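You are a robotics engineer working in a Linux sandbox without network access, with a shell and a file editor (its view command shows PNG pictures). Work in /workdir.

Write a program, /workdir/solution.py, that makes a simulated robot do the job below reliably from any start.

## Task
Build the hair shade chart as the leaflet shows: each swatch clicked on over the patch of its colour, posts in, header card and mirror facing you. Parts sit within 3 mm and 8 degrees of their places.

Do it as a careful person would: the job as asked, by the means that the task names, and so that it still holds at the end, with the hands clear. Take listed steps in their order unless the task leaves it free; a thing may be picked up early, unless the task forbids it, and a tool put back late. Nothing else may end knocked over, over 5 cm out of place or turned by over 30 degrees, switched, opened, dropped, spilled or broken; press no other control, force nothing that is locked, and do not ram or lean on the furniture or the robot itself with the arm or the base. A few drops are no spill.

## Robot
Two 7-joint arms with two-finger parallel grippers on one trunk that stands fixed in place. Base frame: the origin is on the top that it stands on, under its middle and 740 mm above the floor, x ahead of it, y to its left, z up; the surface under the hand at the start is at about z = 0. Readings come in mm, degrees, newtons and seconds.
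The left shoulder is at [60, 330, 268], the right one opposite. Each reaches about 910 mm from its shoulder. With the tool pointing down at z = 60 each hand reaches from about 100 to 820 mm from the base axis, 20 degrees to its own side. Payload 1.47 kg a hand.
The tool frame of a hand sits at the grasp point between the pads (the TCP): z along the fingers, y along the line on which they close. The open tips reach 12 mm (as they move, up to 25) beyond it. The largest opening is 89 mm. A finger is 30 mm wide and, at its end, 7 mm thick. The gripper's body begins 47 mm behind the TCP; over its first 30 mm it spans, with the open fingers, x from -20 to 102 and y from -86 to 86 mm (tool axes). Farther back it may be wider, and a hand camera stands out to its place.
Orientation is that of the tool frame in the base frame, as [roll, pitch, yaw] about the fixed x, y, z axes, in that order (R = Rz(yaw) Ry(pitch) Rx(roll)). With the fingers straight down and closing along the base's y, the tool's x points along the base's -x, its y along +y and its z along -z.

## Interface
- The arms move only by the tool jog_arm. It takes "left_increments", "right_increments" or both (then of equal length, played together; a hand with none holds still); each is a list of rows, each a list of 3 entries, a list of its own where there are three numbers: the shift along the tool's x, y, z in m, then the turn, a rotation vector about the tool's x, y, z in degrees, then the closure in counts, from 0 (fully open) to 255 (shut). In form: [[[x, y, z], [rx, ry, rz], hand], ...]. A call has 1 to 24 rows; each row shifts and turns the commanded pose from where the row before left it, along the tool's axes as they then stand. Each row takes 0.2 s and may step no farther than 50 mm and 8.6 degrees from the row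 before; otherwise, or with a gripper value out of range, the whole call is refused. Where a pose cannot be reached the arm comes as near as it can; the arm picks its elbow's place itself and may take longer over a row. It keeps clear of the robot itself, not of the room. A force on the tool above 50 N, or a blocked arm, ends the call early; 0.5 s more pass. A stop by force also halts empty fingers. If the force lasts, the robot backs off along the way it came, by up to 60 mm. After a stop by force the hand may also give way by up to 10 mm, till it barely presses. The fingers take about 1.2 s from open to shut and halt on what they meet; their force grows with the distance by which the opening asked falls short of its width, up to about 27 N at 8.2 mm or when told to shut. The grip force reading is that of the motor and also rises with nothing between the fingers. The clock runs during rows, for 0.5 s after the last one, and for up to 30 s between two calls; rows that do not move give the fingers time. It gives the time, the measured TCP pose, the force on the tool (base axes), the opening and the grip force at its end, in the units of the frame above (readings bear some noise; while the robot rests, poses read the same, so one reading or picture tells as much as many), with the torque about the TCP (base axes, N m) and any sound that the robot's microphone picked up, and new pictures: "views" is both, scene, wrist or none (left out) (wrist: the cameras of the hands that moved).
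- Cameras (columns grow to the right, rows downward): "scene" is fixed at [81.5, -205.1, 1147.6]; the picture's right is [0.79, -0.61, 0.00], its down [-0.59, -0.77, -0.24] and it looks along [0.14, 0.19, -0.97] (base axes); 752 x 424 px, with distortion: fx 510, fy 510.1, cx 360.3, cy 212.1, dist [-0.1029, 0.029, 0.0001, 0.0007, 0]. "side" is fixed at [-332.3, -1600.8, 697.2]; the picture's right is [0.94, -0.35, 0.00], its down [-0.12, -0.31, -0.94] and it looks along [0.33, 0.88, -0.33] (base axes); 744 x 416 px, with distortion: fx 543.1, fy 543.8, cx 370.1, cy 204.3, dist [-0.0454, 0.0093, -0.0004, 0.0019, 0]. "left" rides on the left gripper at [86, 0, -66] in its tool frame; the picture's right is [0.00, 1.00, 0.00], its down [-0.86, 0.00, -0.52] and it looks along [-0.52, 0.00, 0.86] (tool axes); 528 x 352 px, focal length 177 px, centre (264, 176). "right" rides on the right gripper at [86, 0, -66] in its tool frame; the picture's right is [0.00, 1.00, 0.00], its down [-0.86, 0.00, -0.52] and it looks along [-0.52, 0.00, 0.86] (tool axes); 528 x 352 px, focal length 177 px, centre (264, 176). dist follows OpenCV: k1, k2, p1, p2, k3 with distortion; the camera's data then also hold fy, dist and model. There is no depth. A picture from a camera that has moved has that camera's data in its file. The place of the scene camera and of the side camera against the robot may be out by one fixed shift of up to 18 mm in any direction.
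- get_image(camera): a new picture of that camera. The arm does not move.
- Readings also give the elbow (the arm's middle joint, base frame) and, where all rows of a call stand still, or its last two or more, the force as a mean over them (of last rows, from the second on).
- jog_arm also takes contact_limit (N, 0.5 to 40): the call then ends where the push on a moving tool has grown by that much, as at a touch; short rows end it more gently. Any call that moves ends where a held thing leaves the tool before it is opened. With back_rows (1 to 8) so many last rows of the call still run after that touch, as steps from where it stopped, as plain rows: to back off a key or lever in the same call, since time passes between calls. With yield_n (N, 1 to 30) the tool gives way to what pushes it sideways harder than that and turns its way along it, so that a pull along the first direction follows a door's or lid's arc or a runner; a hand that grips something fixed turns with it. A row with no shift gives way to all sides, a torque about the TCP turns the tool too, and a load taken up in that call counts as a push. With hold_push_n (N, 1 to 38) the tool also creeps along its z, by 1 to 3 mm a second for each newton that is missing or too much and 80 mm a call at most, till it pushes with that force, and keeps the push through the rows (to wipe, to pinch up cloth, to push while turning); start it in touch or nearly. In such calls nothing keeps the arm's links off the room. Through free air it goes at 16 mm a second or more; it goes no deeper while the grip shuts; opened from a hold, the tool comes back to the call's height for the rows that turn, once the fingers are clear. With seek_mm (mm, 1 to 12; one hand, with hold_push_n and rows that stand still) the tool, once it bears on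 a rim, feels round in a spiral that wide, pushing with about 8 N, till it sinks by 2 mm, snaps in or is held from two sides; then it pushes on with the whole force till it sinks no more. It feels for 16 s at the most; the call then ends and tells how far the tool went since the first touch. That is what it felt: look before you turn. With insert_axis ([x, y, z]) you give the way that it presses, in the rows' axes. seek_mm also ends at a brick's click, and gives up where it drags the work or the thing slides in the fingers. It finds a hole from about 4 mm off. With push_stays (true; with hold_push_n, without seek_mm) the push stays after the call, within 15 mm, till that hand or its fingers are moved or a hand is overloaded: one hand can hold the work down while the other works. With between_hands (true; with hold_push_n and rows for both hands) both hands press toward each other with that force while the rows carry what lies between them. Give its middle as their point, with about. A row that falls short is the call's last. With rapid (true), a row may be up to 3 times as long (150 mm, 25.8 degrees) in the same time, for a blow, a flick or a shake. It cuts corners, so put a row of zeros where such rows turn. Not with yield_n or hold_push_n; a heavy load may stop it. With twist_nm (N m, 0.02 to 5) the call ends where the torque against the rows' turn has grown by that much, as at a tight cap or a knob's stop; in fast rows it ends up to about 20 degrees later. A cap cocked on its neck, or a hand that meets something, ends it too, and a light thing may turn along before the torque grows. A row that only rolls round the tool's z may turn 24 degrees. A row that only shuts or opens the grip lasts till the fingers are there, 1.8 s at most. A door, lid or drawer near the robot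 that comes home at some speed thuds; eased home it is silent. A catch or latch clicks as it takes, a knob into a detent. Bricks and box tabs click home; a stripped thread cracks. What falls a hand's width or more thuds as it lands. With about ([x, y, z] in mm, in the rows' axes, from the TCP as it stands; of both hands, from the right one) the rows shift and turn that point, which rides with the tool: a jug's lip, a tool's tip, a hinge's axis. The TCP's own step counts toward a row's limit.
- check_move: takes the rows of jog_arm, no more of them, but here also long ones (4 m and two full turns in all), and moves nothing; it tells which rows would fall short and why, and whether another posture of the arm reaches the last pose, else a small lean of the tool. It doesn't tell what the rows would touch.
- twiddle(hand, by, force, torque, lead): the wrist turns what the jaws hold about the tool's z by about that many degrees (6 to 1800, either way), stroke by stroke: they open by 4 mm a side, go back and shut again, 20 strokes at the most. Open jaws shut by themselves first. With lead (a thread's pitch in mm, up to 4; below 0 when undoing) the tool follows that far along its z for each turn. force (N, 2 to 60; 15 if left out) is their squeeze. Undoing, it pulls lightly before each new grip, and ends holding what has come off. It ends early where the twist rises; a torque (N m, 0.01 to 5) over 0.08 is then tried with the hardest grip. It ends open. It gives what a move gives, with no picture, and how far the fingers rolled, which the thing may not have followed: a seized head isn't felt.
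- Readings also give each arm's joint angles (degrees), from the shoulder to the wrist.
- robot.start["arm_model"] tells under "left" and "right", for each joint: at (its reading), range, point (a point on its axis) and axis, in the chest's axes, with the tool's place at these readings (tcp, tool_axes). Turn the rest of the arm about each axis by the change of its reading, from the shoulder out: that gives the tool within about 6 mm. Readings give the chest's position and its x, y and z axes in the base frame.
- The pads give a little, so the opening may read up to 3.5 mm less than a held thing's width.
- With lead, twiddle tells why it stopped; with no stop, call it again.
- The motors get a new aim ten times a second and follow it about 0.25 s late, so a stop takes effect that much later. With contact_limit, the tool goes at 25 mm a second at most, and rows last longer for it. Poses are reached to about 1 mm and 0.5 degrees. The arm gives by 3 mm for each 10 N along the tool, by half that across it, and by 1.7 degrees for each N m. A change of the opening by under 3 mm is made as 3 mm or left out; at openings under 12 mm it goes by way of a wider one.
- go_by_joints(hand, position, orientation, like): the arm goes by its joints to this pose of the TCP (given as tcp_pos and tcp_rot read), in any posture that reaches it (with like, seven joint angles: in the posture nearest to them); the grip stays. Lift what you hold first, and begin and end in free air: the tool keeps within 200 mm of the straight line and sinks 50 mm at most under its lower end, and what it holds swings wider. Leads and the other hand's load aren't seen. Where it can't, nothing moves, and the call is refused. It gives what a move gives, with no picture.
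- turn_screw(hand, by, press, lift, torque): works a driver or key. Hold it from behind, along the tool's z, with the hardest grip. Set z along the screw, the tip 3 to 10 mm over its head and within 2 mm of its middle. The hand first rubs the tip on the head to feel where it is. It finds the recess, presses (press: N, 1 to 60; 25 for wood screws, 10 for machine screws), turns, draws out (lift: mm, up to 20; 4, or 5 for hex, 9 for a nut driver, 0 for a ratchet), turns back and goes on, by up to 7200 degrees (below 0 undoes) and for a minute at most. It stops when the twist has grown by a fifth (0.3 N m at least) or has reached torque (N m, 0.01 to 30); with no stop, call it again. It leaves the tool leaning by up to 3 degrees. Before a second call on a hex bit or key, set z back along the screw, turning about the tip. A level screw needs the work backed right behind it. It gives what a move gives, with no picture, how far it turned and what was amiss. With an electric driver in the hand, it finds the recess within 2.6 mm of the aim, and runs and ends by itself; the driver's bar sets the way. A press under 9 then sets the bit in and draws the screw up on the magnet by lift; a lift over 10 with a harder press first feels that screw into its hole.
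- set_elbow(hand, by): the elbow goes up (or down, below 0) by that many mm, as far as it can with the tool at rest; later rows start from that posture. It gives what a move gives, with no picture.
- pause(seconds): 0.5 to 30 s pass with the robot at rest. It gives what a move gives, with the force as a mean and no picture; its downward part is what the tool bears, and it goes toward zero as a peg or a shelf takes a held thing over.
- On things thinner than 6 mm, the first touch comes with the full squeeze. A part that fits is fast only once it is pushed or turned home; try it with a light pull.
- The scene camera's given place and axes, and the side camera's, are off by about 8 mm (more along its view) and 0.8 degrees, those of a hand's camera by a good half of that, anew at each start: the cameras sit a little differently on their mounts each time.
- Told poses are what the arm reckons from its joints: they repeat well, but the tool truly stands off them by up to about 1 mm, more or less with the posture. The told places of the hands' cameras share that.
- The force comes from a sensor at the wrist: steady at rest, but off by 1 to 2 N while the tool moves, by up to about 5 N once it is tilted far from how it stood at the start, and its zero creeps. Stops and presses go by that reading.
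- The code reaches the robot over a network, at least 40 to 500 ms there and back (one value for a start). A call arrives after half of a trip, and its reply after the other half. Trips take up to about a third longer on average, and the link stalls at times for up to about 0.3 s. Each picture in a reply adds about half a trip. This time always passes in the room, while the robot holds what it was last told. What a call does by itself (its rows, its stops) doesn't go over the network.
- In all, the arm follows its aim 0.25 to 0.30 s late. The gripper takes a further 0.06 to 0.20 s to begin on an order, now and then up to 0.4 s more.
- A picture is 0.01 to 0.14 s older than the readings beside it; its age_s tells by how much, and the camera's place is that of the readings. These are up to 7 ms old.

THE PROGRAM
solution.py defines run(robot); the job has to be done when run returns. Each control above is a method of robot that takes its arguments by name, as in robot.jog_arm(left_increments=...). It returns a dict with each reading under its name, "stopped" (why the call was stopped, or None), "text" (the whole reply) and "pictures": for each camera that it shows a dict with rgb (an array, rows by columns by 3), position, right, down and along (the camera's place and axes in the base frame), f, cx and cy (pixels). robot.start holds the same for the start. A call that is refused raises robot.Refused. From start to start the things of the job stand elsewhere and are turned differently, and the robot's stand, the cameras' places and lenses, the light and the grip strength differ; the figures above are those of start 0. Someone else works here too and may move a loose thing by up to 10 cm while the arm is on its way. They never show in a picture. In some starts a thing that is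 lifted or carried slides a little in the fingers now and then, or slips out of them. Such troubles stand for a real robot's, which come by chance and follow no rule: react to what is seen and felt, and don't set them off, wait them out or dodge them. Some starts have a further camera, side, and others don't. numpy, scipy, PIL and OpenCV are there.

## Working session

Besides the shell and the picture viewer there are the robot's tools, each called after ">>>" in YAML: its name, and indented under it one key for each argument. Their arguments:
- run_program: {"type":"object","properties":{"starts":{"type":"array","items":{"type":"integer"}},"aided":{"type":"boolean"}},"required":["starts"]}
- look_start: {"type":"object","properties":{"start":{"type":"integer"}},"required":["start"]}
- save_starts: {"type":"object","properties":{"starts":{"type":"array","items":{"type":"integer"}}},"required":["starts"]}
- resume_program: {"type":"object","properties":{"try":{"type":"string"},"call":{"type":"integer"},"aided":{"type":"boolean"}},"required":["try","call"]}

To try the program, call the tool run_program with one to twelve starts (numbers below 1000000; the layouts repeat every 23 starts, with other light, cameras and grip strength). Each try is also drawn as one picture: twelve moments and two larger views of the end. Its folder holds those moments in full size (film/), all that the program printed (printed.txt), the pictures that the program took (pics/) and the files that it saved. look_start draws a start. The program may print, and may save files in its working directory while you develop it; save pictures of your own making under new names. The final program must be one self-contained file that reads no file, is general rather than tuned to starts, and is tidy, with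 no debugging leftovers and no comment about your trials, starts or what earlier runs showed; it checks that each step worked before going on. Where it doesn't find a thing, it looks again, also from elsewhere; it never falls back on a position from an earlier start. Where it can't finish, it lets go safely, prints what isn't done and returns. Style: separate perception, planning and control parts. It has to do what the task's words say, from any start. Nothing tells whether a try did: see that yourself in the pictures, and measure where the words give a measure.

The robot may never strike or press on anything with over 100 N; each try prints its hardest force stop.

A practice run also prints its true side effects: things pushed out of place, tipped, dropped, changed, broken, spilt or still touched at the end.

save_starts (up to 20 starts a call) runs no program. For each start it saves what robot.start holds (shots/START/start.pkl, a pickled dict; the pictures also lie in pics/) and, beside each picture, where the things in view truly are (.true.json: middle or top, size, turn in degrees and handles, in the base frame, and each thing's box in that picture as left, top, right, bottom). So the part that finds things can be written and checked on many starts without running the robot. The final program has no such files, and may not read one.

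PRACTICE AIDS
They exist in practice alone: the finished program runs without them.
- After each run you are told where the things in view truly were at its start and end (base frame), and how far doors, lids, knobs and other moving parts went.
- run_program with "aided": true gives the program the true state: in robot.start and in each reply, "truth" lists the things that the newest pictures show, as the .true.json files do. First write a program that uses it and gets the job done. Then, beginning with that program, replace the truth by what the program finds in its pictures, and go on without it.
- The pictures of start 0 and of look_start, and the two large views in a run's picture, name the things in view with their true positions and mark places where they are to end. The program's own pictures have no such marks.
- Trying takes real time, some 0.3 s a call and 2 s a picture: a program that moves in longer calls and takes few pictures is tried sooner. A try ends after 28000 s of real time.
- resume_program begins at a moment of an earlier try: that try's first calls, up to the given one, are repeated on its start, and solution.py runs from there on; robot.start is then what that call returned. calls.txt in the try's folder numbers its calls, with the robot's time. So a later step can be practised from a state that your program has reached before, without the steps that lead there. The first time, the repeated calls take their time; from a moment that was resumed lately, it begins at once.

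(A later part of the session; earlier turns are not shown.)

```bash
cd /workdir && cat src/c_picture.py src/c_search.py src/d_world.py
```

```text
# =============================================================================
# Perception
# =============================================================================

LOOK_AXES = np.array([(1 / 3, 1, 0), (1 / 3, -1, -1), (1 / 3, 0, 1)], np.float32)


def look_of(rgb):
    """Lightness and two tints (red and blue against green), all as logarithms."""
    return np.log(np.asarray(rgb, np.float32) + 8) @ LOOK_AXES


def blur(image, width):
    """A wide Gaussian blur, done on a smaller copy."""
    small = cv2.resize(image, None, fx=0.25, fy=0.25, interpolation=cv2.INTER_AREA)
    return cv2.resize(cv2.GaussianBlur(small, (0, 0), width / 4), image.shape[1::-1])


def grow(mask, pixels):
    """A mask made wider, or narrower for a negative number."""
    kernel = cv2.getStructuringElement(cv2.MORPH_ELLIPSE, (2 * abs(pixels) + 1,) * 2)
    return (cv2.dilate if pixels > 0 else cv2.erode)(mask.astype(np.uint8), kernel) > 0


def blocked(eye, rays, spheres):
    """Which of the unit rays from an eye meet one of the spheres that lie around it."""
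    spheres = spheres[np.linalg.norm(spheres[:, :3] - eye, axis=1) > spheres[:, 3]]
    offsets = spheres[:, :3] - eye
    return (rays @ offsets.T > np.sqrt((offsets ** 2).sum(1) - spheres[:, 3] ** 2)).any(-1)


class Picture:
    """A picture with its camera, and with the parts of the robot that were in its way."""

    def __init__(self, shot, side, spheres, hand, error):
        self.side, self.spheres, self.hand = side, spheres, hand
        self.lens = np.array([(shot['f'], 0, shot['cx'] - 0.5), (0, shot.get('fy', shot['f']), shot['cy'] - 0.5),
                              (0, 0, 1)])
        self.rgb = np.asarray(shot['rgb'], np.float32)
        if 'dist' in shot:
            self.rgb = cv2.undistort(self.rgb, self.lens, np.array(shot['dist'], float))
        self.size = np.array(self.rgb.shape[1::-1])
        self.look = look_of(cv2.GaussianBlur(self.rgb, (0, 0), 0.7))
        self.told = shift(*shot['position'])
        self.told[:3, :3] = Rotation.from_matrix(np.c_[shot['right'], shot['down'], shot['along']]).as_matrix()
        self.mount(error)

    def mount(self, error):
        """Correct the told place of the camera, and mask the robot."""
        self.pose = self.told @ error
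        coarse = blocked(self.eye, unit(self.rays(4)), self.spheres).astype(np.uint8)
        self.hidden = grow(cv2.resize(coarse, tuple(self.size)), 4) | grow(self.cover(self.hand), 2)
        self.tell_table()

    @property
    def eye(self):
        return self.pose[:3, 3]

    def rays(self, stride):
        """The lines of sight of every so many pixels, in the base frame."""
        columns, rows = [np.arange((stride - 1) / 2, size, stride) for size in self.size]
        pixels = np.dstack([*np.meshgrid(columns, rows), np.ones((len(rows), len(columns)))])
        return pixels @ (self.pose[:3, :3] @ np.linalg.inv(self.lens)).T

    def ground(self, stride):
        """Where those lines meet the table's plane."""
        rays = self.rays(stride)
        return self.eye[:2] - self.eye[2] * rays[..., :2] / np.minimum(rays[..., 2:], -1e-3)

    def pixels(self, seen):
        """Pixels of points that are given in the camera's frame."""
        return seen @ self.lens[:2].T / np.maximum(seen[..., 2:], 1.0)

    def project(self, points):
        return self.pixels(carry(inverse(self.pose), points))

    def sample(self, image, pixels, outside=0.0, method=cv2.INTER_LINEAR):
        """Values of an image at an array (rows, columns, 2) of pixels."""
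        return cv2.remap(image, pixels.astype(np.float32), None, method, borderValue=[outside] * 3)

    def shows(self, pixels, cover=False):
        """Which pixels lie inside the picture, hidden neither by the robot nor by a mask."""
        inside = ((pixels > 3) & (pixels < self.size - 4)).all(-1)
        column, row = np.moveaxis(pixels.clip(0, self.size - 1).round().astype(int), -1, 0)
        return inside & ~(self.hidden | cover)[row, column]

    def cover(self, pieces):
        """The mask of convex pieces that are given by their corners."""
        mask = np.zeros(self.rgb.shape[:2], np.uint8)
        for corners in pieces:
            seen = carry(inverse(self.pose), corners)
            front, behind = seen[seen[:, 2] > 10], seen[seen[:, 2] <= 10]
            if len(front):
                cuts = [near + (front - near) * (10 - near[2]) / (front[:, 2:] - near[2]) for near in behind]
                outline = cv2.convexHull((self.pixels(np.concatenate([front, *cuts])) * 8).astype(np.int32))
                cv2.fillConvexPoly(mask, outline, 1, shift=3)
        return mask > 0

    def silhouette(self, solid, pose):
        return self.cover([carry(pose, piece.corners) for piece in solid.pieces])

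    def stand_out(self, bare, region, below, above):
        """Give each pixel a number from 0 (like a surface, of which some bare pixels are known) to 1 (something else).

        The surface's look is followed through shade and glare over a region.  A
        pixel's look may fall below it or rise above it by so much.
        """
        usual = np.median(self.look[bare], 0)
        for _ in range(3):
            weight = bare.astype(np.float32)
            off = self.look - (blur(self.look * weight[..., None], 16) + 0.05 * usual) / (blur(weight, 16)[..., None] + 0.05)
            distance = np.linalg.norm(off / np.where(off > 0, above, below), axis=-1).astype(np.float32)
            bare = grow(cv2.GaussianBlur(distance, (0, 0), 1.5) < 1.0, -1) & region
        return (distance - 1.1).clip(0, 1)

    def tell_table(self):
        """Find the table, the least red of the large surfaces, and how foreign to it each pixel is."""
        smooth = cv2.GaussianBlur(self.look, (0, 0), 2)
        lit = ~self.hidden & grow(smooth[..., 0] > np.median(smooth[..., 0][~self.hidden]) - 0.9, -3)
        bare = grow(lit & (smooth[..., 1] < np.percentile(smooth[..., 1][lit], 3) + 0.04), -1)
        bare = bare if bare.any() else lit
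        self.table = np.median(smooth[bare], 0)
        self.foreign = self.stand_out(bare, ~self.hidden, (0.6, 0.09, 0.08), (0.25, 0.045, 0.08))

    def likeness(self, colour):
        """How much each pixel looks like a colour that is given against the table's, from 0 to 1."""
        tolerance = np.array([0.7, 0.1, 0.1]) + np.multiply([0, 0.3, 0.3], np.linalg.norm(colour[1:]))
        return np.exp(-(((self.look - self.table - colour) / tolerance) ** 2).sum(-1)).astype(np.float32)

    def unexplained(self, things):
        """How foreign each pixel is to the table, or to the board's top, and where the known things account for that."""
        pieces = [(thing, piece, carry(thing.pose, piece.corners)) for thing in things for piece in thing.solid.pieces]
        covered = grow(self.cover([corners for _, _, corners in pieces]), 2)
        top = self.cover([carry(thing.pose, SLAB.corners[1::2]) for thing, piece, _ in pieces if piece is SLAB])
        marked = self.cover([corners for _, piece, corners in pieces if piece not in (SLAB, EARS)])
        region = grow(top, -2) & ~grow(marked, 2) & ~self.hidden
        if region.sum() < 200:
            return self.foreign, covered
        bare = region & (np.abs(self.look - np.median(self.look[region], 0)) < (0.4, 0.06, 0.06)).all(-1)
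        on_board = self.stand_out(bare, region, (0.6, 0.02, 0.06), (0.2, 0.06, 0.025))
        return np.where(grow(top, -2), on_board, self.foreign), covered & ~region

    def table_points(self):
        """Places on the largest stretches of bare table."""
        bare = grow((self.foreign < 0.2) & ~self.hidden, -4)
        count, labels, stats, _ = cv2.connectedComponentsWithStats(bare.astype(np.uint8))
        areas = stats[:, cv2.CC_STAT_AREA] * (np.arange(count) > 0)
        ground = self.ground(1)[(areas > max(1500, 0.2 * areas.max()))[labels]]
        return ground[np.linalg.norm(ground - self.eye[:2], axis=1) < 1.6 * self.eye[2]]


# ---- fitting a solid's edges ------------------------------------------------

def find_edges(picture, seen, along, reach):
    """For edge points in a camera's frame: their normals, how far along these an edge lies, and its strength."""
    pixels = picture.pixels(seen)
    tangents = unit(picture.pixels(seen + 0.5 * along) - pixels)
    normals = tangents[:, ::-1] * [-1, 1]
    steps = np.arange(-reach - 1, reach + 1.01, 0.25)
    across = pixels[:, None] + steps[:, None] * normals[:, None]
    profiles = sum(picture.sample(picture.rgb, across + aside * tangents[:, None], method=cv2.INTER_CUBIC)
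                   for aside in (-0.8, 0, 0.8)) / 3
    slopes, steps = np.linalg.norm(profiles[:, 6:] - profiles[:, :-6], axis=2), steps[4:-4]
    before, middle, after = slopes[:, :-2], slopes[:, 1:-1], slopes[:, 2:]
    peaks = np.where((middle > before) & (middle >= after), middle, 0)
    best = np.arange(len(seen)), (np.sqrt(peaks) * np.exp(-0.7 * (steps / reach) ** 2)).argmax(1)
    between = (before - after)[best] / np.minimum((before - 2 * middle + after)[best], -1e-6)
    return normals, steps[best[1]] + between.clip(-1, 1) / 8, peaks[best]


def edge_errors(solid, picture, cover, placing, numbers, free, reach):
    """For the edges that show: how they move with the free numbers, how far off they are, and how strong."""
    pose = placing(numbers, picture)
    points, along = solid.seen_edges(inverse(pose)[:3, 3])
    shown = picture.shows(picture.pixels(carry(pose, points)), cover)
    if not shown.any():
        return np.zeros((0, len(free))), [], []
    points, seen = points[shown], carry(pose, points[shown])
    normals, miss, strength = find_edges(picture, seen, along[shown] @ pose[:3, :3].T, reach)
    nudged = [carry(placing(numbers + 0.01 * nudge, picture), points) for nudge in np.eye(len(numbers))[free]]
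    return ((picture.pixels(np.array(nudged)) - picture.pixels(seen)) * normals).sum(-1).T / 0.01, miss, strength


def fit_edges(solid, pictures, placing, spread, reaches, others=(), restarts=0):
    """Fit some numbers so that a solid's edges lie on those in the pictures.

    placing(numbers, picture) is the solid's pose in the picture's camera frame,
    spread tells how far each number may be from zero, and reaches how many pixels
    away edges are sought in each round.  Edges under the other things are left
    out.  Gives the numbers and the share of the edges that were met.
    """
    spread, chance = np.asarray(spread, float), np.random.default_rng(0)
    free = np.flatnonzero(spread)
    stiffness = spread[free] ** -2.0
    covers = [grow(picture.cover([carry(thing.pose, piece.corners) for thing in others for piece in thing.solid.pieces]), 3)
              for picture in pictures]

    def settle(numbers):
        for reach in reaches:
            errors = [edge_errors(solid, picture, cover, placing, numbers, free, reach) for picture, cover in zip(pictures, covers)]
            if sum(len(miss) for _, miss, _ in errors) < 12:
                return numbers, 0.0
            effect, miss, strength = map(np.concatenate, zip(*errors))
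            step, clear = np.zeros(len(free)), strength > 9
            for _ in range(6):
                weights = clear / (1 + ((miss - effect @ step) / max(0.4, reach / 4)) ** 2)
                step = np.linalg.solve(effect.T @ (effect * weights[:, None]) + np.diag(stiffness),
                                       effect.T @ (weights * miss) - stiffness * numbers[free])
            numbers[free] += step
        return numbers, (clear & (np.abs(miss - effect @ step) < 0.8)).mean()

    best = settle(np.zeros(len(spread)))
    for _ in range(restarts):
        if best[1] < 0.88:
            best = max(best, settle(chance.normal(best[0] * chance.uniform(0.5, 1), spread)), key=lambda fit: fit[1])
    return best


SLIDING = (8, 8, 0, 0, 0, 8)  # how a thing on a level face may be off: x, y, z and turns about them
ROUGH, FINE = (5, 4, 3, 2, 1.5, 1.5), (2.5, 2, 1.5, 1.5)


def refine(solid, pose, pictures, spread=SLIDING, reaches=ROUGH, frame=None, others=(), restarts=0):
    """A better pose, moved within a frame (else about the solid's middle), and the share of edges met."""
    frame = shift(*carry(pose, solid.middle)) if frame is None else frame
    within = inverse(frame) @ pose
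    numbers, met = fit_edges(solid, pictures, lambda numbers, picture: inverse(picture.pose) @ frame @ twist(numbers) @ within,
                             spread, reaches, others, restarts)
    return frame @ twist(numbers) @ within, met


# ---- searching the table ----------------------------------------------------

class Area:
    """The table, or the part of it around a place, with what the pictures say about the space above it.

    Lines of sight that meet a known thing or miss the table say nothing.
    """

    def __init__(self, world, pictures, known, cell, around=None, colour=None):
        low, high = (world.outline.min(0), world.outline.max(0)) if around is None else (around[:2] - 220, around[:2] + 220)
        self.cell, self.layers = cell, {}
        self.places = np.dstack(np.meshgrid(*[np.arange(start, end, cell) for start, end in zip(low, high)]))
        self.views = []
        for picture in pictures:
            ground = picture.ground(4)
            useful = (world.inside(ground) > 8) & (np.linalg.norm(ground - picture.eye[:2], axis=-1) < 2 * picture.eye[2])
            useful = cv2.resize(useful.astype(np.uint8), tuple(picture.size)) > 0
            foreign, covered = picture.unexplained(known) if colour is None else (picture.likeness(colour), False)
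            foreign = cv2.GaussianBlur(foreign, (0, 0), 0.8)
            useful &= ~picture.hidden & ~(covered & (foreign > 0.1))
            self.views.append((picture, np.dstack([foreign, useful]).astype(np.float32)))

    def at(self, points):
        """For an array of points: how foreign the pictures look on average, and in the picture where they look least so."""
        total, count, least = np.zeros((3, *points.shape[:2]), np.float32)
        least += 2
        for picture, image in self.views:
            foreign, useful = np.moveaxis(picture.sample(image, picture.project(points)), -1, 0)
            useful = useful > 0.9
            total, count = total + foreign * useful, count + useful
            least = np.where(useful, np.minimum(least, foreign), least)
        return (total + 0.03) / (count + 0.1), np.where(count > 0, least, 0.3)

    def layer(self, height):
        if height not in self.layers:
            self.layers[height] = self.at(np.dstack([self.places, np.full(self.places.shape[:2], height)]))
        return self.layers[height]

    def search(self, solid, heights, yaws, count, rest=np.eye(4)):
        """The likeliest poses of a solid that rests on the table: filled inside, bare around."""
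        half = int((solid.radius + 6 * self.cell) / self.cell)
        patch = grid(*[np.arange(-half, half + 1) * self.cell] * 2)[:, ::-1]
        rest = shift(*-carry(rest, solid.middle)[:2]) @ rest
        scores = np.zeros((len(yaws), *self.places.shape[:2]), np.float32)
        for height in heights:
            mean, least = self.layer(height)
            gaps = solid.gap(carry(inverse(rest), np.c_[patch, np.full(len(patch), height)]))
            gaps = gaps.reshape(2 * half + 1, -1).astype(np.float32) / self.cell
            for score, yaw in zip(scores, yaws):
                turned = cv2.warpAffine(gaps, cv2.getRotationMatrix2D((half, half), -yaw, 1), gaps.shape, borderValue=99)
                inside, around = (turned < 0.2).astype(np.float32), ((turned > 1) & (turned < 4)).astype(np.float32)
                score += cv2.filter2D(mean, -1, inside / inside.sum(), borderType=cv2.BORDER_CONSTANT) / len(heights)
                score -= cv2.filter2D(least, -1, around / around.sum(), borderType=cv2.BORDER_REPLICATE) / len(heights)
        found = []
        for _ in range(count):
            turn_index, row, column = np.unravel_index(scores.argmax(), scores.shape)
            found.append((scores[turn_index, row, column], flat(*self.places[row, column], yaws[turn_index]) @ rest))
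            scores[:, np.linalg.norm(self.places - self.places[row, column], axis=-1) < max(22, solid.radius / 2)] = -1
        return found


@dataclass(eq=False)
class Thing:
    name: str
    solid: Solid
    pose: np.ndarray
    colour: np.ndarray = None
    fitted: bool = False  # whether it sits in its place on the board
    clicked: bool = False  # whether it was heard to snap on

    @property
    def corners(self):
        return carry(self.pose, self.solid.corners)

    @property
    def fallen(self):
        """Whether it does anything but stand upright on the table."""
        return self.pose[2, 2] < 0.9999 or abs(self.pose[2, 3]) > 1

    def gap(self, points):
        return self.solid.gap(carry(inverse(self.pose), points))

    def hides(self, eye, points):
        """Which points lie behind the thing."""
        return self.solid.entry(carry(inverse(self.pose), eye), (points - eye) @ self.pose[:3, :3]) < 0.95


class World:
    """What is known of the table and of the things on it."""

    TALLEST = 290.0  # nothing on the table reaches higher

    def __init__(self):
        self.things, self.board = [], None
        self.floor = self.TALLEST  # the arms keep above this until the things are found
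        self.outline = np.zeros((0, 2))
        self.table_sides = self.walls = None

    def besides(self, *things):
        return [thing for thing in self.things if thing not in things]

    @property
    def large(self):
        return [thing for thing in self.things if thing.solid.high[2] > 40 and thing.solid.radius > 70]

    def hides(self, eye, points):
        """Which points lie behind a large thing."""
        return np.any([thing.hides(eye, points) for thing in self.large] + [np.zeros(len(points))], 0)

    def before(self, part, pictures):
        """The things, other than the board, that hide some of a part."""
        return [thing for thing in self.besides(part, self.board)
                if any(thing.hides(picture.eye, part.corners).any() for picture in pictures)]

    def occupied(self, points):
        """Which points lie inside the table or inside a thing."""
        return np.min([points[:, 2], *[thing.gap(points) for thing in self.things]], 0) < -1.5

    def missed_in(self, pictures):
        """The loose parts in whose places a picture shows bare table."""
        def gone(part, picture):
            inner = grow(picture.silhouette(part.solid, part.pose), -1) & ~picture.hidden
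            return inner.sum() > 60 and picture.foreign[inner].mean() < 0.3

        return [part for part in self.things
                if part.solid in PART_COUNTS and not part.fitted and any(gone(part, picture) for picture in pictures)]

    def widen(self, picture):
        """Add the bare table that a picture shows.  Walls may stand anywhere beyond it, except behind the robot."""
        points = np.r_[self.outline, picture.table_points(), block((-30, 150), 700, (0,))[:, :2]]
        self.outline = cv2.approxPolyDP(cv2.convexHull(points.astype(np.float32)), 4, True)[:, 0].astype(float)
        self.table_sides = ConvexHull(self.outline).equations
        self.walls = ConvexHull(np.r_[self.outline, [(-450, -560), (-450, 560)]]).equations

    def inside(self, places):
        """How far places lie inside the table's edge."""
        return -(places[..., :2] @ self.table_sides[:, :2].T + self.table_sides[:, 2]).max(-1)

    def room(self, places, level, part):
        """The free distance around places, to the table's edge and to all but a part that rises above a level."""
        points = np.c_[places[:, :2], np.full(len(places), level + 6)]
        return np.min([self.inside(points)] + [piece.gap(carry(inverse(thing.pose), points))
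                                               for thing in self.besides(part) for piece in thing.solid.pieces
                                               if carry(thing.pose, piece.corners)[:, 2].max() > level + 2], 0)

    def gap(self, points, ignore=(), table=True):
        """The free distance around points; far things are left out."""
        gaps = -(points[:, :2] @ self.walls[:, :2].T + self.walls[:, 2]).max(1)
        if table:
            gaps = np.minimum(gaps, points[:, 2] - self.floor)
        low = np.flatnonzero(points[:, 2] < self.TALLEST + 90)
        for thing in self.things:
            if thing not in ignore:
                local = carry(inverse(thing.pose), points[low])
                near = ((local > thing.solid.low - 90) & (local < thing.solid.high + 90)).all(1)
                if near.any():
                    gaps[low[near]] = np.minimum(gaps[low[near]], thing.solid.gap(local[near]))
        return gaps
```

```bash
cd /workdir && cat src/d_xfind.py
```

```text
# ---- finding the things ------------------------------------------------------

# For each kind of part: its name, the heights at which it is sought, and the turns that leave its outline much the same.
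KINDS = {SWATCH: ('swatch', (8,), (0, 180)), POST: ('post', (30, 60, 90), (0, 45, 90, 135)),
         MIRROR: ('mirror', (6, 55, 70, 85), (0, 180))}
# How a part may come to lie, each time with its length along y.
LYING = {SWATCH: (np.eye(4), turn(y=90), turn(y=-90), turn(x=13) @ turn(y=180)),
         POST: (turn(x=94), turn(x=93) @ turn(z=90)),
         MIRROR: (turn(x=-83), turn(z=180) @ turn(x=118))}
# Patches of spots that have a part's colour; those of a swatch are its label and its hair.
PAINTED = {SWATCH: (grid(np.linspace(-9, 9, 7), (-9, -6, 6, 9), [18]), grid((-4, 0, 4), np.linspace(-44, -22, 6), [12])),
           POST: (grid([0], (-4, 4), range(10, 100, 10)),),
           MIRROR: (grid((-3, 3), [0], range(6, 40, 6)),)}
PATCH_SPOTS = grid((-18, -15, 15, 18), np.linspace(-8, 8, 5), [BOARD_TOP])
SCRIPT_SPOTS = grid(range(-58, 59, 2), [-2.5], range(51, 68, 2))  # where the card has its red script
MARGIN_SPOTS = grid([*range(-97, -76, 2), *range(77, 98, 2)], [-2.5], range(51, 68, 2))


def best_turn(solid, pose, pictures, turns, *settings, **options):
    """Refine a pose from several turns about the solid's middle; gives the best pose and its share of edges met."""
    middle = shift(*carry(pose, solid.middle))
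    return max((refine(solid, middle @ turn(z=yaw) @ inverse(middle) @ pose, pictures, *settings, **options) for yaw in turns),
               key=lambda fit: fit[1])


def calibrate(board, pictures):
    """The mounting error of one hand's camera, the board's pose as it sees it, and the share of edges met."""
    numbers, met = fit_edges(BOARD, pictures, lambda numbers, picture:
                             inverse(picture.told @ twist(numbers[:6])) @ board @ flat(*numbers[6:]),
                             (4, 4, 4, 0.5, 0.5, 0.5, 8, 8, 3), (8, 6, *ROUGH))
    return twist(numbers[:6]), board @ flat(*numbers[6:]), met


def find_board(world, pictures):
    """The board's rough pose; None if it does not show."""
    pose = Area(world, pictures, [], 8).search(BOARD, [10], range(0, 180, 5), 1)[0][1]
    own = max(([picture for picture in pictures if picture.side == side] for side in ('left', 'right')), key=len)
    poses = [refine(BOARD, pose @ turn(z=yaw), pictures, reaches=(8, 6, 4, 3))[0] for yaw in (0, 180)]
    _, pose, met = max((calibrate(pose, own) for pose in poses), key=lambda fit: fit[2])
    return pose if met > 0.7 else None


def find_large(world, pictures, solid, heights):
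    """The pose of a large thing; None if it does not show."""
    pose = Area(world, pictures, world.things, 6).search(solid, heights, range(0, 360, 5), 1)[0][1]
    pose, met = best_turn(solid, pose, pictures, (0, 180), (20, 20, 0, 0, 0, 8), (10, 8, 6, *ROUGH), others=world.things)
    return pose if met > 0.5 else None


def print_evidence(card, pictures):
    """Above zero if the face of the card that is at the front in a pose shows print, below if it is blank.

    The script is darker and redder than the margins beside it.
    """
    contrasts = []
    for picture in pictures:
        patches = [picture.project(carry(card, spots)) for spots in (SCRIPT_SPOTS, MARGIN_SPOTS)]
        facing = unit(carry(inverse(card), picture.eye) - CARD.middle)[1] < -0.25
        if facing and all(picture.shows(pixels).mean() > 0.45 for pixels in patches):
            script, margins = (picture.sample(picture.look, pixels[picture.shows(pixels)][None])[0] for pixels in patches)
            contrasts.append((script.mean(0) - np.median(margins, 0)) @ (-1, 2, 0))
    return np.median(contrasts) - 0.16 if contrasts else 0.0


def face_up(card, pictures):
    """The card's pose or its twin, turned about the upright, whichever has the print in front; None if neither face shows."""
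    evidence = print_evidence(card, pictures) - print_evidence(card @ turn(z=180), pictures)
    return card @ turn(z=180 * (evidence < 0)) if abs(evidence) > 0.05 else None


def find_card(slot, pictures):
    """The pose of the card that stands or leans in a slot; None if it does not show."""
    pose, met = max((refine(CARD, slot @ shift(y=aside) @ turn(x=lean), pictures, (4, 2, 0, 4, 0, 1), frame=slot)
                     for aside, lean in grid((-2, 2), (-6, -3, 0, 3, 6))), key=itemgetter(1))
    return face_up(pose, pictures) if met > 0.5 else None


def find_parts(world, pictures):
    """The loose parts that stand upright on the table."""
    area, candidates, found = Area(world, pictures, world.things, 3), [], []
    for solid, count in PART_COUNTS.items():
        name, heights, turns = KINDS[solid]
        for score, pose in area.search(solid, heights, range(0, 45 if solid is POST else 360, 15), count + 3):
            pose, met = best_turn(solid, pose, pictures, turns, (6, 6, 0, 0, 0, 15), ROUGH[2:], others=world.things)
            if score > 0.55 and met > 0.6:
                candidates.append((score + 2 * met, Thing(name, solid, pose)))
    for _, part in sorted(candidates, key=lambda candidate: -candidate[0]):
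        middle = carry(part.pose, part.solid.middle * [1, 1, 0.1])
        free = all(other.gap(middle) > 8 for other in found + world.things)
        if free and sum(other.solid is part.solid for other in found) < PART_COUNTS[part.solid]:
            found.append(part)
    return found


def find_clutter(world, pictures):
    """Boxes, a little taller than a post, around whatever else stands on the table."""
    area = Area(world, pictures, world.things, 4)
    mean, least = area.layer(10)
    count, labels = cv2.connectedComponents(grow(grow((mean > 0.6) & (least > 0.4), -3), 3).astype(np.uint8))
    outlines = [cv2.convexHull(area.places[labels == label].astype(np.float32))[:, 0] for label in range(1, count)]
    return [Thing('clutter', Solid(Piece([(x, y, z) for x, y in outline for z in (0, POST_HEIGHT + 2)], None)), np.eye(4))
            for outline in outlines]


def colour_at(points, pictures):
    """The usual look of a patch of points, against that of the table."""
    looks = []
    for picture in sorted(pictures, key=lambda picture: np.linalg.norm(picture.eye - points[0])):
        pixels = picture.project(points)
        if picture.shows(pixels).all():
            looks.append(np.median(picture.sample(picture.look, pixels[None])[0], 0) - picture.table)
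    return np.median(looks[:7], 0) if looks else np.zeros(3)


def colour_of(solid, pose, pictures):
    return np.mean([colour_at(carry(pose, spots), pictures) for spots in PAINTED[solid]], 0)


def pair_colours(first, second):
    """For each of the first colours, the number of its match among the second."""
    first, second = [(colours - np.mean(colours, 0)) / np.std(colours, 0) * [0.6, 1, 1] for colours in (first, second)]
    return linear_sum_assignment(cdist(first, second, 'sqeuclidean'))[1]


def resting(solid, tilt):
    """The pose of a tilted solid that touches the table, with its middle over the origin."""
    return shift(*-carry(tilt, solid.middle)[:2], -carry(tilt, solid.corners)[:, 2].min()) @ tilt


def guess_poses(solid, area, tinted):
    """Poses in which a part may stand or lie, on the table, on the board or on other parts."""
    _, heights, turns = KINDS[solid]
    lying, poses = [resting(solid, tilt) for tilt in LYING[solid]], []
    for where, level in ((area, 0), (area, BOARD_TOP), (tinted, BOARD_TOP), (tinted, BOARD_TOP + 14)):
        for _, pose in where.search(solid, [level + 11], range(0, 360, 10), 3, shift(z=level) @ lying[0]):
            poses += [pose @ inverse(lying[0]) @ turn(z=yaw) @ rest for rest in lying for yaw in (0, 180)]
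        for _, pose in where.search(solid, np.add(heights, level), range(0, 360, 15), 1, shift(z=level)):
            poses += [pose @ turn(z=yaw) for yaw in turns]
    return poses


def find_stray(world, pictures, part, around):
    """The likeliest pose of a part that was moved or has fallen, and the share of its edges met."""
    solid, chance = part.solid, np.random.default_rng(len(pictures))
    area, tinted = Area(world, pictures, world.things, 3, around), Area(world, pictures, [], 3, around, part.colour)
    body = chance.uniform(solid.low, solid.high, (600, 3))
    body, middle = body[solid.gap(body) < 0], shift(*solid.middle)

    def judged(guess):
        pose, met = refine(solid, guess, pictures, (6, 6, 5, 8, 8, 12), ROUGH[1:], others=world.large)
        points = carry(pose, body)
        filled = area.at(points[None])[0].mean()
        paint = tinted.at(carry(pose, np.concatenate(PAINTED[solid]))[None])[0].mean()
        paint = paint if pose[2, 2] > -0.8 else 0.3 - paint  # upside down, the colour is hidden
        return 2 * met + filled + 0.5 * paint - 3 * world.occupied(points).mean(), pose, met

    def improved(fit, tries):
        for _ in range(tries):
            nudge = middle @ twist(chance.normal(0, (4, 4, 4, 12, 12, 12))) @ inverse(middle)
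            fit = max(fit, judged(fit[1] @ nudge), key=itemgetter(0))
        return fit

    fits = [judged(guess) for guess in [part.pose, *guess_poses(solid, area, tinted)]]
    for kept, tries in ((10, 4), (5, 8), (2, 20)):
        fits = [improved(fit, tries) for fit in sorted(fits, key=itemgetter(0))[-kept:]]
    _, pose, met = max(fits, key=itemgetter(0))
    if pose[2, 2] > 0.996 and abs(pose[2, 3]) < 3:
        pose = refine(solid, flat(*pose[:2, 3], heading(pose)), pictures, reaches=FINE, others=world.large)[0]
    return pose, met


def register(world, picture, *held):
    """Correct the place of a picture's camera by the board in it; gives the correction."""
    board = world.board.pose
    seen, _ = refine(BOARD, board, [picture], (1.5, 1.5, 0.3, 0.1, 0.1, 0.3), ROUGH[2:], board, [*world.besides(world.board), *held])
    correction = board @ inverse(seen)
    picture.pose = correction @ picture.pose
    return correction


def fit_in_hand(solid, pose, tool, pictures):
    """The pose of a held part and the share of edges met.  Only two cameras can tell how it has slid."""
    pads = tool @ shift(z=15)
    if len(pictures) == 1:
        return refine(solid, pose, pictures, (1, 0.5, 0.1, 0.1, 0.1, 0.5), ROUGH[2:], pads)
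    spread = (4, 1, 4, 5, 5, 4) if solid is MIRROR else (4, 0.5, 4, 0.5, 5, 1)  # a round rim can roll between the pads
    return refine(solid, pose, pictures, spread, ROUGH, pads, restarts=25)


def sits(world, part, pictures):
    """Whether registered pictures show a part where it was put.  One alone cannot tell its height."""
    spread = (2, 2, 2 if len(pictures) > 1 else 0.2, 1, 1, 2)
    pose, met = refine(part.solid, part.pose, pictures, spread, ROUGH[1:], part.pose, world.before(part, pictures))
    reversed_card = part.solid is CARD and print_evidence(pose, pictures) < print_evidence(pose @ turn(z=180), pictures)
    return met > 0.4 and alike(pose, part.pose, 5, 8) and not reversed_card
```

```bash
cd /workdir && cat src/e_planning.py src/f_planner.py
```

```text
# =============================================================================
# Planning
# =============================================================================

CAMERA_MOUNT = shift(86, 0, -66) @ turn(y=-31.1) @ turn(z=90)  # the hand's camera in the tool frame
DOWN = turn(y=180)  # fingers down, closing along y
GAZE = turn(y=-18) @ DOWN @ turn(z=90)  # a camera that has what lies below it clear of the fingers
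OPEN = 88.8
ELBOWS = (0, -35, 35, -70, 70)  # angles of the third joint that are tried
FOLDS = ((-45, 0, 125, 0, 100), (-15, 0, 105, 0, 90), (-40, 0, 90, 0, 100))  # joints 2 to 6 of an arm held high
MAST = np.concatenate([beads(*capsule) for capsule in MAST_CAPSULES])


@dataclass(eq=False)
class Viewpoint:
    arm: 'Arm'
    posture: np.ndarray
    camera: np.ndarray


class Arm:
    """The joints and the body of one arm.  Postures are given as rows of seven angles."""

    def __init__(self, side, start):
        model = start['arm_model'][side]
        chest = shift(*start['chest position'])
        chest[:3, :3] = np.array(start['chest axes']).T
        self.side, self.rest, self.limits = side, np.array(model['at']), np.array(model['range'])
        self.points, self.axes = carry(chest, model['point']), unit(np.array(model['axis']) @ chest[:3, :3].T)
        self.tcp = shift(*model['tcp'])
        self.tcp[:3, :3] = Rotation.from_matrix(np.array(model['tool_axes']).T).as_matrix()
        self.tcp = chest @ self.tcp
        self.spins = np.zeros((7, 4, 4))
        for spin, point, axis in zip(self.spins, self.points, self.axes):
            spin[:3, :3] = np.cross(np.eye(3), axis)
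            spin[:3, 3] = np.cross(point, axis)
        self.foot, self.sense = self.points[0] * [1, 1, 0], np.sign(self.axes[0, 2])
        upright = self.frames(np.zeros((1, 7)))[0]
        spheres, links = [], []
        for link, *capsule in ARM_CAPSULES:
            for *centre, radius in beads(*capsule):
                spheres.append([*carry(inverse(upright[link]), self.foot + np.multiply(centre, [1, self.sense, 1])), radius])
                links.append(link)
        self.spheres, self.links = np.array(spheres), np.array(links)
        self.posture, self.opening, self.load = self.rest, OPEN, None  # kept up to date by the control

    def frames(self, postures):
        """How each link has moved from the posture of the arm's model."""
        angles = np.radians(postures - self.rest)[..., None, None]
        steps = np.eye(4) + np.sin(angles) * self.spins + (1 - np.cos(angles)) * (self.spins @ self.spins)
        frames = [np.broadcast_to(np.eye(4), steps[:, 0].shape)]
        for joint in range(7):
            frames.append(frames[-1] @ steps[:, joint])
        return np.stack(frames, 1)

    def tool(self, postures):
        return self.frames(postures)[:, -1] @ self.tcp

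    def body(self, postures, opening, load=None):
        """Centres, radii and link numbers of the spheres of the arm, the hand and its load (link 8)."""
        hand = hand_spheres(opening)
        load = np.zeros((0, 4)) if load is None else load
        carried = np.r_[hand, load]
        centres = np.r_[self.spheres[:, :3], carry(self.tcp, carried[:, :3])]
        links = np.r_[self.links, np.full(len(hand), 7), np.full(len(load), 8)]
        frames = self.frames(postures)
        moved = [centres[links == link] @ frames[:, min(link, 7), :3, :3].swapaxes(1, 2) + frames[:, min(link, 7), None, :3, 3]
                 for link in range(9)]
        return np.concatenate(moved, 1), np.r_[self.spheres[:, 3], carried[:, 3]], links

    def spheres_now(self, first, last):
        """The larger spheres (x, y, z, radius) of some links of the arm as it stands."""
        centres, radii, links = self.body(self.posture[None], self.opening, self.load)
        return np.c_[centres[0], radii][(links >= first) & (links <= last) & ((radii > 5) | (links == 8))]

    def seeds(self, poses, elbow):
        """Postures with the elbow up from which to search for these tool poses."""
        wrist = poses[:, :3, 3] - 250 * poses[:, :3, 2] - self.foot
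        postures = np.tile([0.0, 0, 0, 110, 0, 70, 0], (len(poses), 1))
        postures[:, 0], postures[:, 2] = self.sense * np.degrees(np.arctan2(wrist[:, 1], wrist[:, 0])) - 0.7 * elbow, elbow
        across = np.einsum('nij,ni->nj', self.tool(postures)[:, :3, :3], poses[:, :3, 0])
        roll = np.sign(self.axes[6] @ self.tcp[:3, 2])
        postures[:, 6] = roll * np.degrees(np.arctan2(across[:, 1], across[:, 0]))
        return postures

    def solve(self, poses, seeds):
        """Postures for tool poses with the third joint as in the seeds, and which of them are good."""
        postures, errors = np.array(seeds, float), np.full(len(poses), np.inf)
        for _ in range(30):
            busy = np.flatnonzero(errors > 0.1)
            if not len(busy):
                break
            frames = self.frames(postures[busy])
            tool, goal = frames[:, -1] @ self.tcp, poses[busy]
            axes = (frames[:, :7, :3, :3] @ self.axes[:, :, None])[..., 0]
            points = (frames[:, :7, :3, :3] @ self.points[:, :, None])[..., 0] + frames[:, :7, :3, 3]
            effect = np.concatenate([np.cross(axes, tool[:, None, :3, 3] - points), 250 * axes], -1)
            effect[:, 2] = 0
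            miss = np.c_[goal[:, :3, 3] - tool[:, :3, 3], 125 * np.cross(tool[:, :3, :3], goal[:, :3, :3], axis=1).sum(2)]
            errors[busy] = np.linalg.norm((goal - tool)[:, :3] * [100, 100, 100, 1], axis=(1, 2))
            step = np.degrees(effect @ np.linalg.solve(effect.swapaxes(1, 2) @ effect + 100 * np.eye(6), miss[..., None]))[..., 0]
            postures[busy] += step * 25 / np.maximum(np.abs(step).max(1, keepdims=True), 25)
        postures[:, 6] = (postures[:, 6] + 180) % 360 - 180
        return postures, (errors < 1) & (self.slack(postures) > 10)

    def slack(self, postures):
        """How many degrees the nearest joint limit is away."""
        return np.minimum(postures - self.limits[:, 0], self.limits[:, 1] - postures).min(-1)


def way_through(postures):
    return np.concatenate([np.linspace(*ends, 4) for ends in zip(postures, postures[1:])])


class Planner:
    """Finds postures and ways that keep the arms clear of the room and of each other."""

    MARGIN = 12.0  # what a hand or its load keeps free in passing

    def __init__(self, world, arms):
        self.world, self.arms, self.chance = world, arms, np.random.default_rng(0)
        self.trunk = np.concatenate([MAST] + [beads(arm.foot + [12, 0, low], arm.foot + [12, 0, high], radius)
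                                              for arm in arms for low, high, radius in ((0, 70, 64), (110, 200, 53))])

    def other(self, arm):
        return self.arms[arm is self.arms[0]]

    def clearance(self, arm, postures, opening, load=None, touched=(), alone=False):
        """The least free distance in each posture.

        The fingers and the load may come near the touched things, if any, and then
        near the table too, and the load near the trunk.  When alone, the other arm
        counts as parked away.
        """
        centres, radii, links = arm.body(postures, opening, load)
        fine = (links == 8) | (radii < 6)
        radii = radii + np.where(links < 7, 10, np.where(fine, 0, 3))
        moving, inner, outer = links >= 3, links <= 2, links >= 5
        gaps = [self.world.gap(centres[:, chosen].reshape(-1, 3), ignore, not ignore).reshape(len(postures), -1) - radii[chosen]
                for chosen, ignore in ((fine, touched), (moving & ~fine, ()))]
        other = self.other(arm)
        fixed = np.r_[self.trunk, other.spheres_now(0, 1), other.spheres_now(2, 0 if alone else 8) + [0, 0, 0, 15]]
        to_fixed = (cdist(centres[:, moving].reshape(-1, 3), fixed[:, :3]) - fixed[:, 3]).min(1)
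        gaps.append(to_fixed.reshape(len(postures), -1) - radii[moving] - np.where(links[moving] == 8, -15 * bool(touched), 6))
        to_own = np.linalg.norm(centres[:, outer, None] - centres[:, None, inner], axis=-1) - radii[inner]
        gaps.append(to_own.min(2) - radii[outer] + 8)
        return np.concatenate(gaps, 1).min(1)

    def free_postures(self, arm, poses):
        """For each pose of the open hand the plainest posture in free air, and which poses have one."""
        found, done = np.zeros((len(poses), 7)), np.zeros(len(poses), bool)
        near = np.linalg.norm(poses[:, :3, 3] - 150 * poses[:, :3, 2] - arm.points[1], axis=1) < 800
        for elbow in ELBOWS:
            left = np.flatnonzero(near & ~done)
            postures, good = arm.solve(poses[left], arm.seeds(poses[left], elbow))
            if good.any():
                good[good] = self.clearance(arm, postures[good], OPEN, alone=True) > self.MARGIN
            found[left[good]], done[left[good]] = postures[good], True
        return found, done

    @staticmethod
    def travel(first, second):
        return np.linalg.norm((first - second) * [1, 1, 0.7, 0.7, 0.4, 0.4, 0.3], axis=-1)

    def passable(self, arm, first, second):
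        """Whether the straight way by the joints is clear; near its ends it need only get no tighter."""
        postures = np.linspace(first, second, int(self.travel(first, second)) + 3)
        clear = self.clearance(arm, postures, arm.opening, arm.load)
        gone = np.r_[0, np.linalg.norm(np.diff(arm.tool(postures)[:, :3, 3], axis=0), axis=1).cumsum()]
        needed = np.minimum(self.MARGIN, np.minimum(clear[0] + 0.1 * gone, clear[-1] + 0.1 * (gone[-1] - gone)))
        return (clear > needed - 2).all()

    def route(self, arm, goal):
        """Postures that lead the arm to a goal, each within an easy step of the last; None if there are none."""
        if self.clearance(arm, goal[None], arm.opening, arm.load)[0] < -6:
            return None
        ends = np.array([arm.posture, goal])
        offsets = [(0, 0, rise) for rise in (50, 110, 200, 300)] + [(x, y, 60) for x, y in circle(60, 6)]
        beside, good = arm.solve(np.array([shift(*offset) @ tool for offset in offsets for tool in arm.tool(ends)]),
                                 np.tile(ends, (len(offsets), 1)))
        folded = [np.r_[turned, shape, ends[:, 6].mean()] for turned in np.linspace(*ends[:, 0], 3) for shape in FOLDS]
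        stops = np.r_[beside[good], folded]
        scattered = self.chance.normal(stops[self.chance.integers(len(stops), size=80)], (30, 20, 25, 20, 20, 20, 20))
        way = self.shortest_way(arm, ends, stops) or self.shortest_way(arm, ends, np.r_[stops, scattered[arm.slack(scattered) > 12]])
        return way and [posture for step in zip(way, way[1:]) for posture in self.split(arm, *step)]

    def shortest_way(self, arm, ends, stops):
        """A list of postures from one end to the other by way of some of the stops; None if none is found."""
        stops = np.r_[ends, stops[self.clearance(arm, stops, arm.opening, arm.load) > self.MARGIN]]
        costs, tried = self.travel(stops[:, None], stops) + 20, set()
        while len(tried) < 200:
            lengths, before = dijkstra(costs, indices=0, return_predecessors=True)
            if np.isinf(lengths[1]):
                break
            way = [1]
            while way[0]:
                way.insert(0, before[way[0]])
            for step in zip(way, way[1:]):
                if step not in tried:
                    tried.add(step)
                    if not self.passable(arm, *stops[list(step)]):
                        costs[step] = costs[step[::-1]] = np.inf
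                        break
            else:
                return list(stops[way])
        return None

    def split(self, arm, first, second):
        """Halve a step until the tool stays near its straight line."""
        path = arm.tool(np.linspace(first, second, 9))[:, :3, 3]
        bulge = np.linalg.norm(path - np.linspace(path[0], path[-1], 9), axis=1).max()
        if bulge < 130 and path[:, 2].min() > path[[0, -1], 2].min() - 30:
            return [second]
        middle = (first + second) / 2
        return self.split(arm, first, middle) + self.split(arm, middle, second)

    def room(self, arm, postures, others):
        """How far the spheres of the other arm, in each of its postures, stay from an arm in all of its own."""
        centres, radii, _ = arm.body(np.asarray(postures), OPEN, arm.load)
        other_centres, other_radii, links = self.other(arm).body(np.asarray(others), OPEN)
        big, other_big = radii > 6, (links >= 2) & (other_radii > 6)
        gaps = cdist(other_centres[:, other_big].reshape(-1, 3), centres[:, big].reshape(-1, 3)) - np.tile(radii[big], len(postures))
        return gaps.min(1).reshape(len(others), -1) - other_radii[other_big]

    def parkings(self, arm):
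        """Postures in which an arm can wait, held high."""
        parkings = np.array([np.r_[turned, shape, 0] for turned in range(-150, 91, 20) for shape in FOLDS])
        return parkings[self.clearance(arm, parkings, OPEN, arm.load, alone=True) > self.MARGIN]

    def best_parkings(self, idle, postures):
        """Parkings that leave the other arm room in some postures and on its way through them, the best one first."""
        arm, parkings = self.other(idle), self.parkings(idle)
        at_work = self.room(arm, postures, parkings).min(1).clip(max=60)
        on_way = self.room(arm, way_through([arm.posture, *postures]), parkings).clip(max=220)
        crowding = 30 * np.log(np.exp(-on_way / 30).mean(1))
        return parkings[np.argsort(0.2 * self.travel(parkings, idle.posture) + crowding - 5 * at_work)]

    def viewpoints(self, cameras, arms):
        """The postures that bring the camera of one of the arms to some of these poses."""
        options = []
        for arm in arms:
            postures, good = self.free_postures(arm, cameras @ inverse(CAMERA_MOUNT))
            options += [Viewpoint(arm, posture, camera) for posture, camera in zip(postures[good], cameras[good])]
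        return options

    def high_viewpoints(self):
        """Views down on the table from above everything that stands on it."""
        places = grid(np.arange(-100, 800, 150), np.arange(-750, 751, 150))
        return self.viewpoints(np.array([flat(x, y, yaw) @ shift(z=420) @ GAZE for x, y in places[self.world.inside(places) > 60]
                                         for yaw in range(0, 360, 60)]), self.arms)

    def viewpoints_on(self, points, arms, distances, slants):
        """Views from all round that show most of some points, a little above the picture's middle."""
        cameras = [shift(*points.mean(0)) @ turn(z=yaw) @ turn(y=-slant) @ shift(z=distance) @ GAZE
                   for yaw, distance, slant in grid(range(0, 360, 30), distances, slants)]
        return [view for view in self.viewpoints(np.array(cameras), arms) if self.in_sight(view, points).mean() > 0.7]

    def in_sight(self, view, points):
        """Which points a viewpoint will show, clear of the fingers, the robot's body and the large things."""
        seen = carry(inverse(view.camera), points)
        across, down = seen[:, :2].T / np.maximum(seen[:, 2], 1)
        centres, radii, links = view.arm.body(view.posture[None], OPEN)
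        spheres = np.r_[np.c_[centres[0], radii][links < 7], self.other(view.arm).spheres_now(0, 1), MAST]
        eye = view.camera[:3, 3]
        framed = (np.abs(across) < 1.4) & (down > -0.92) & (down < 0.12)
        return framed & ~blocked(eye, unit(points - eye), spheres) & ~self.world.hides(eye, points)
```

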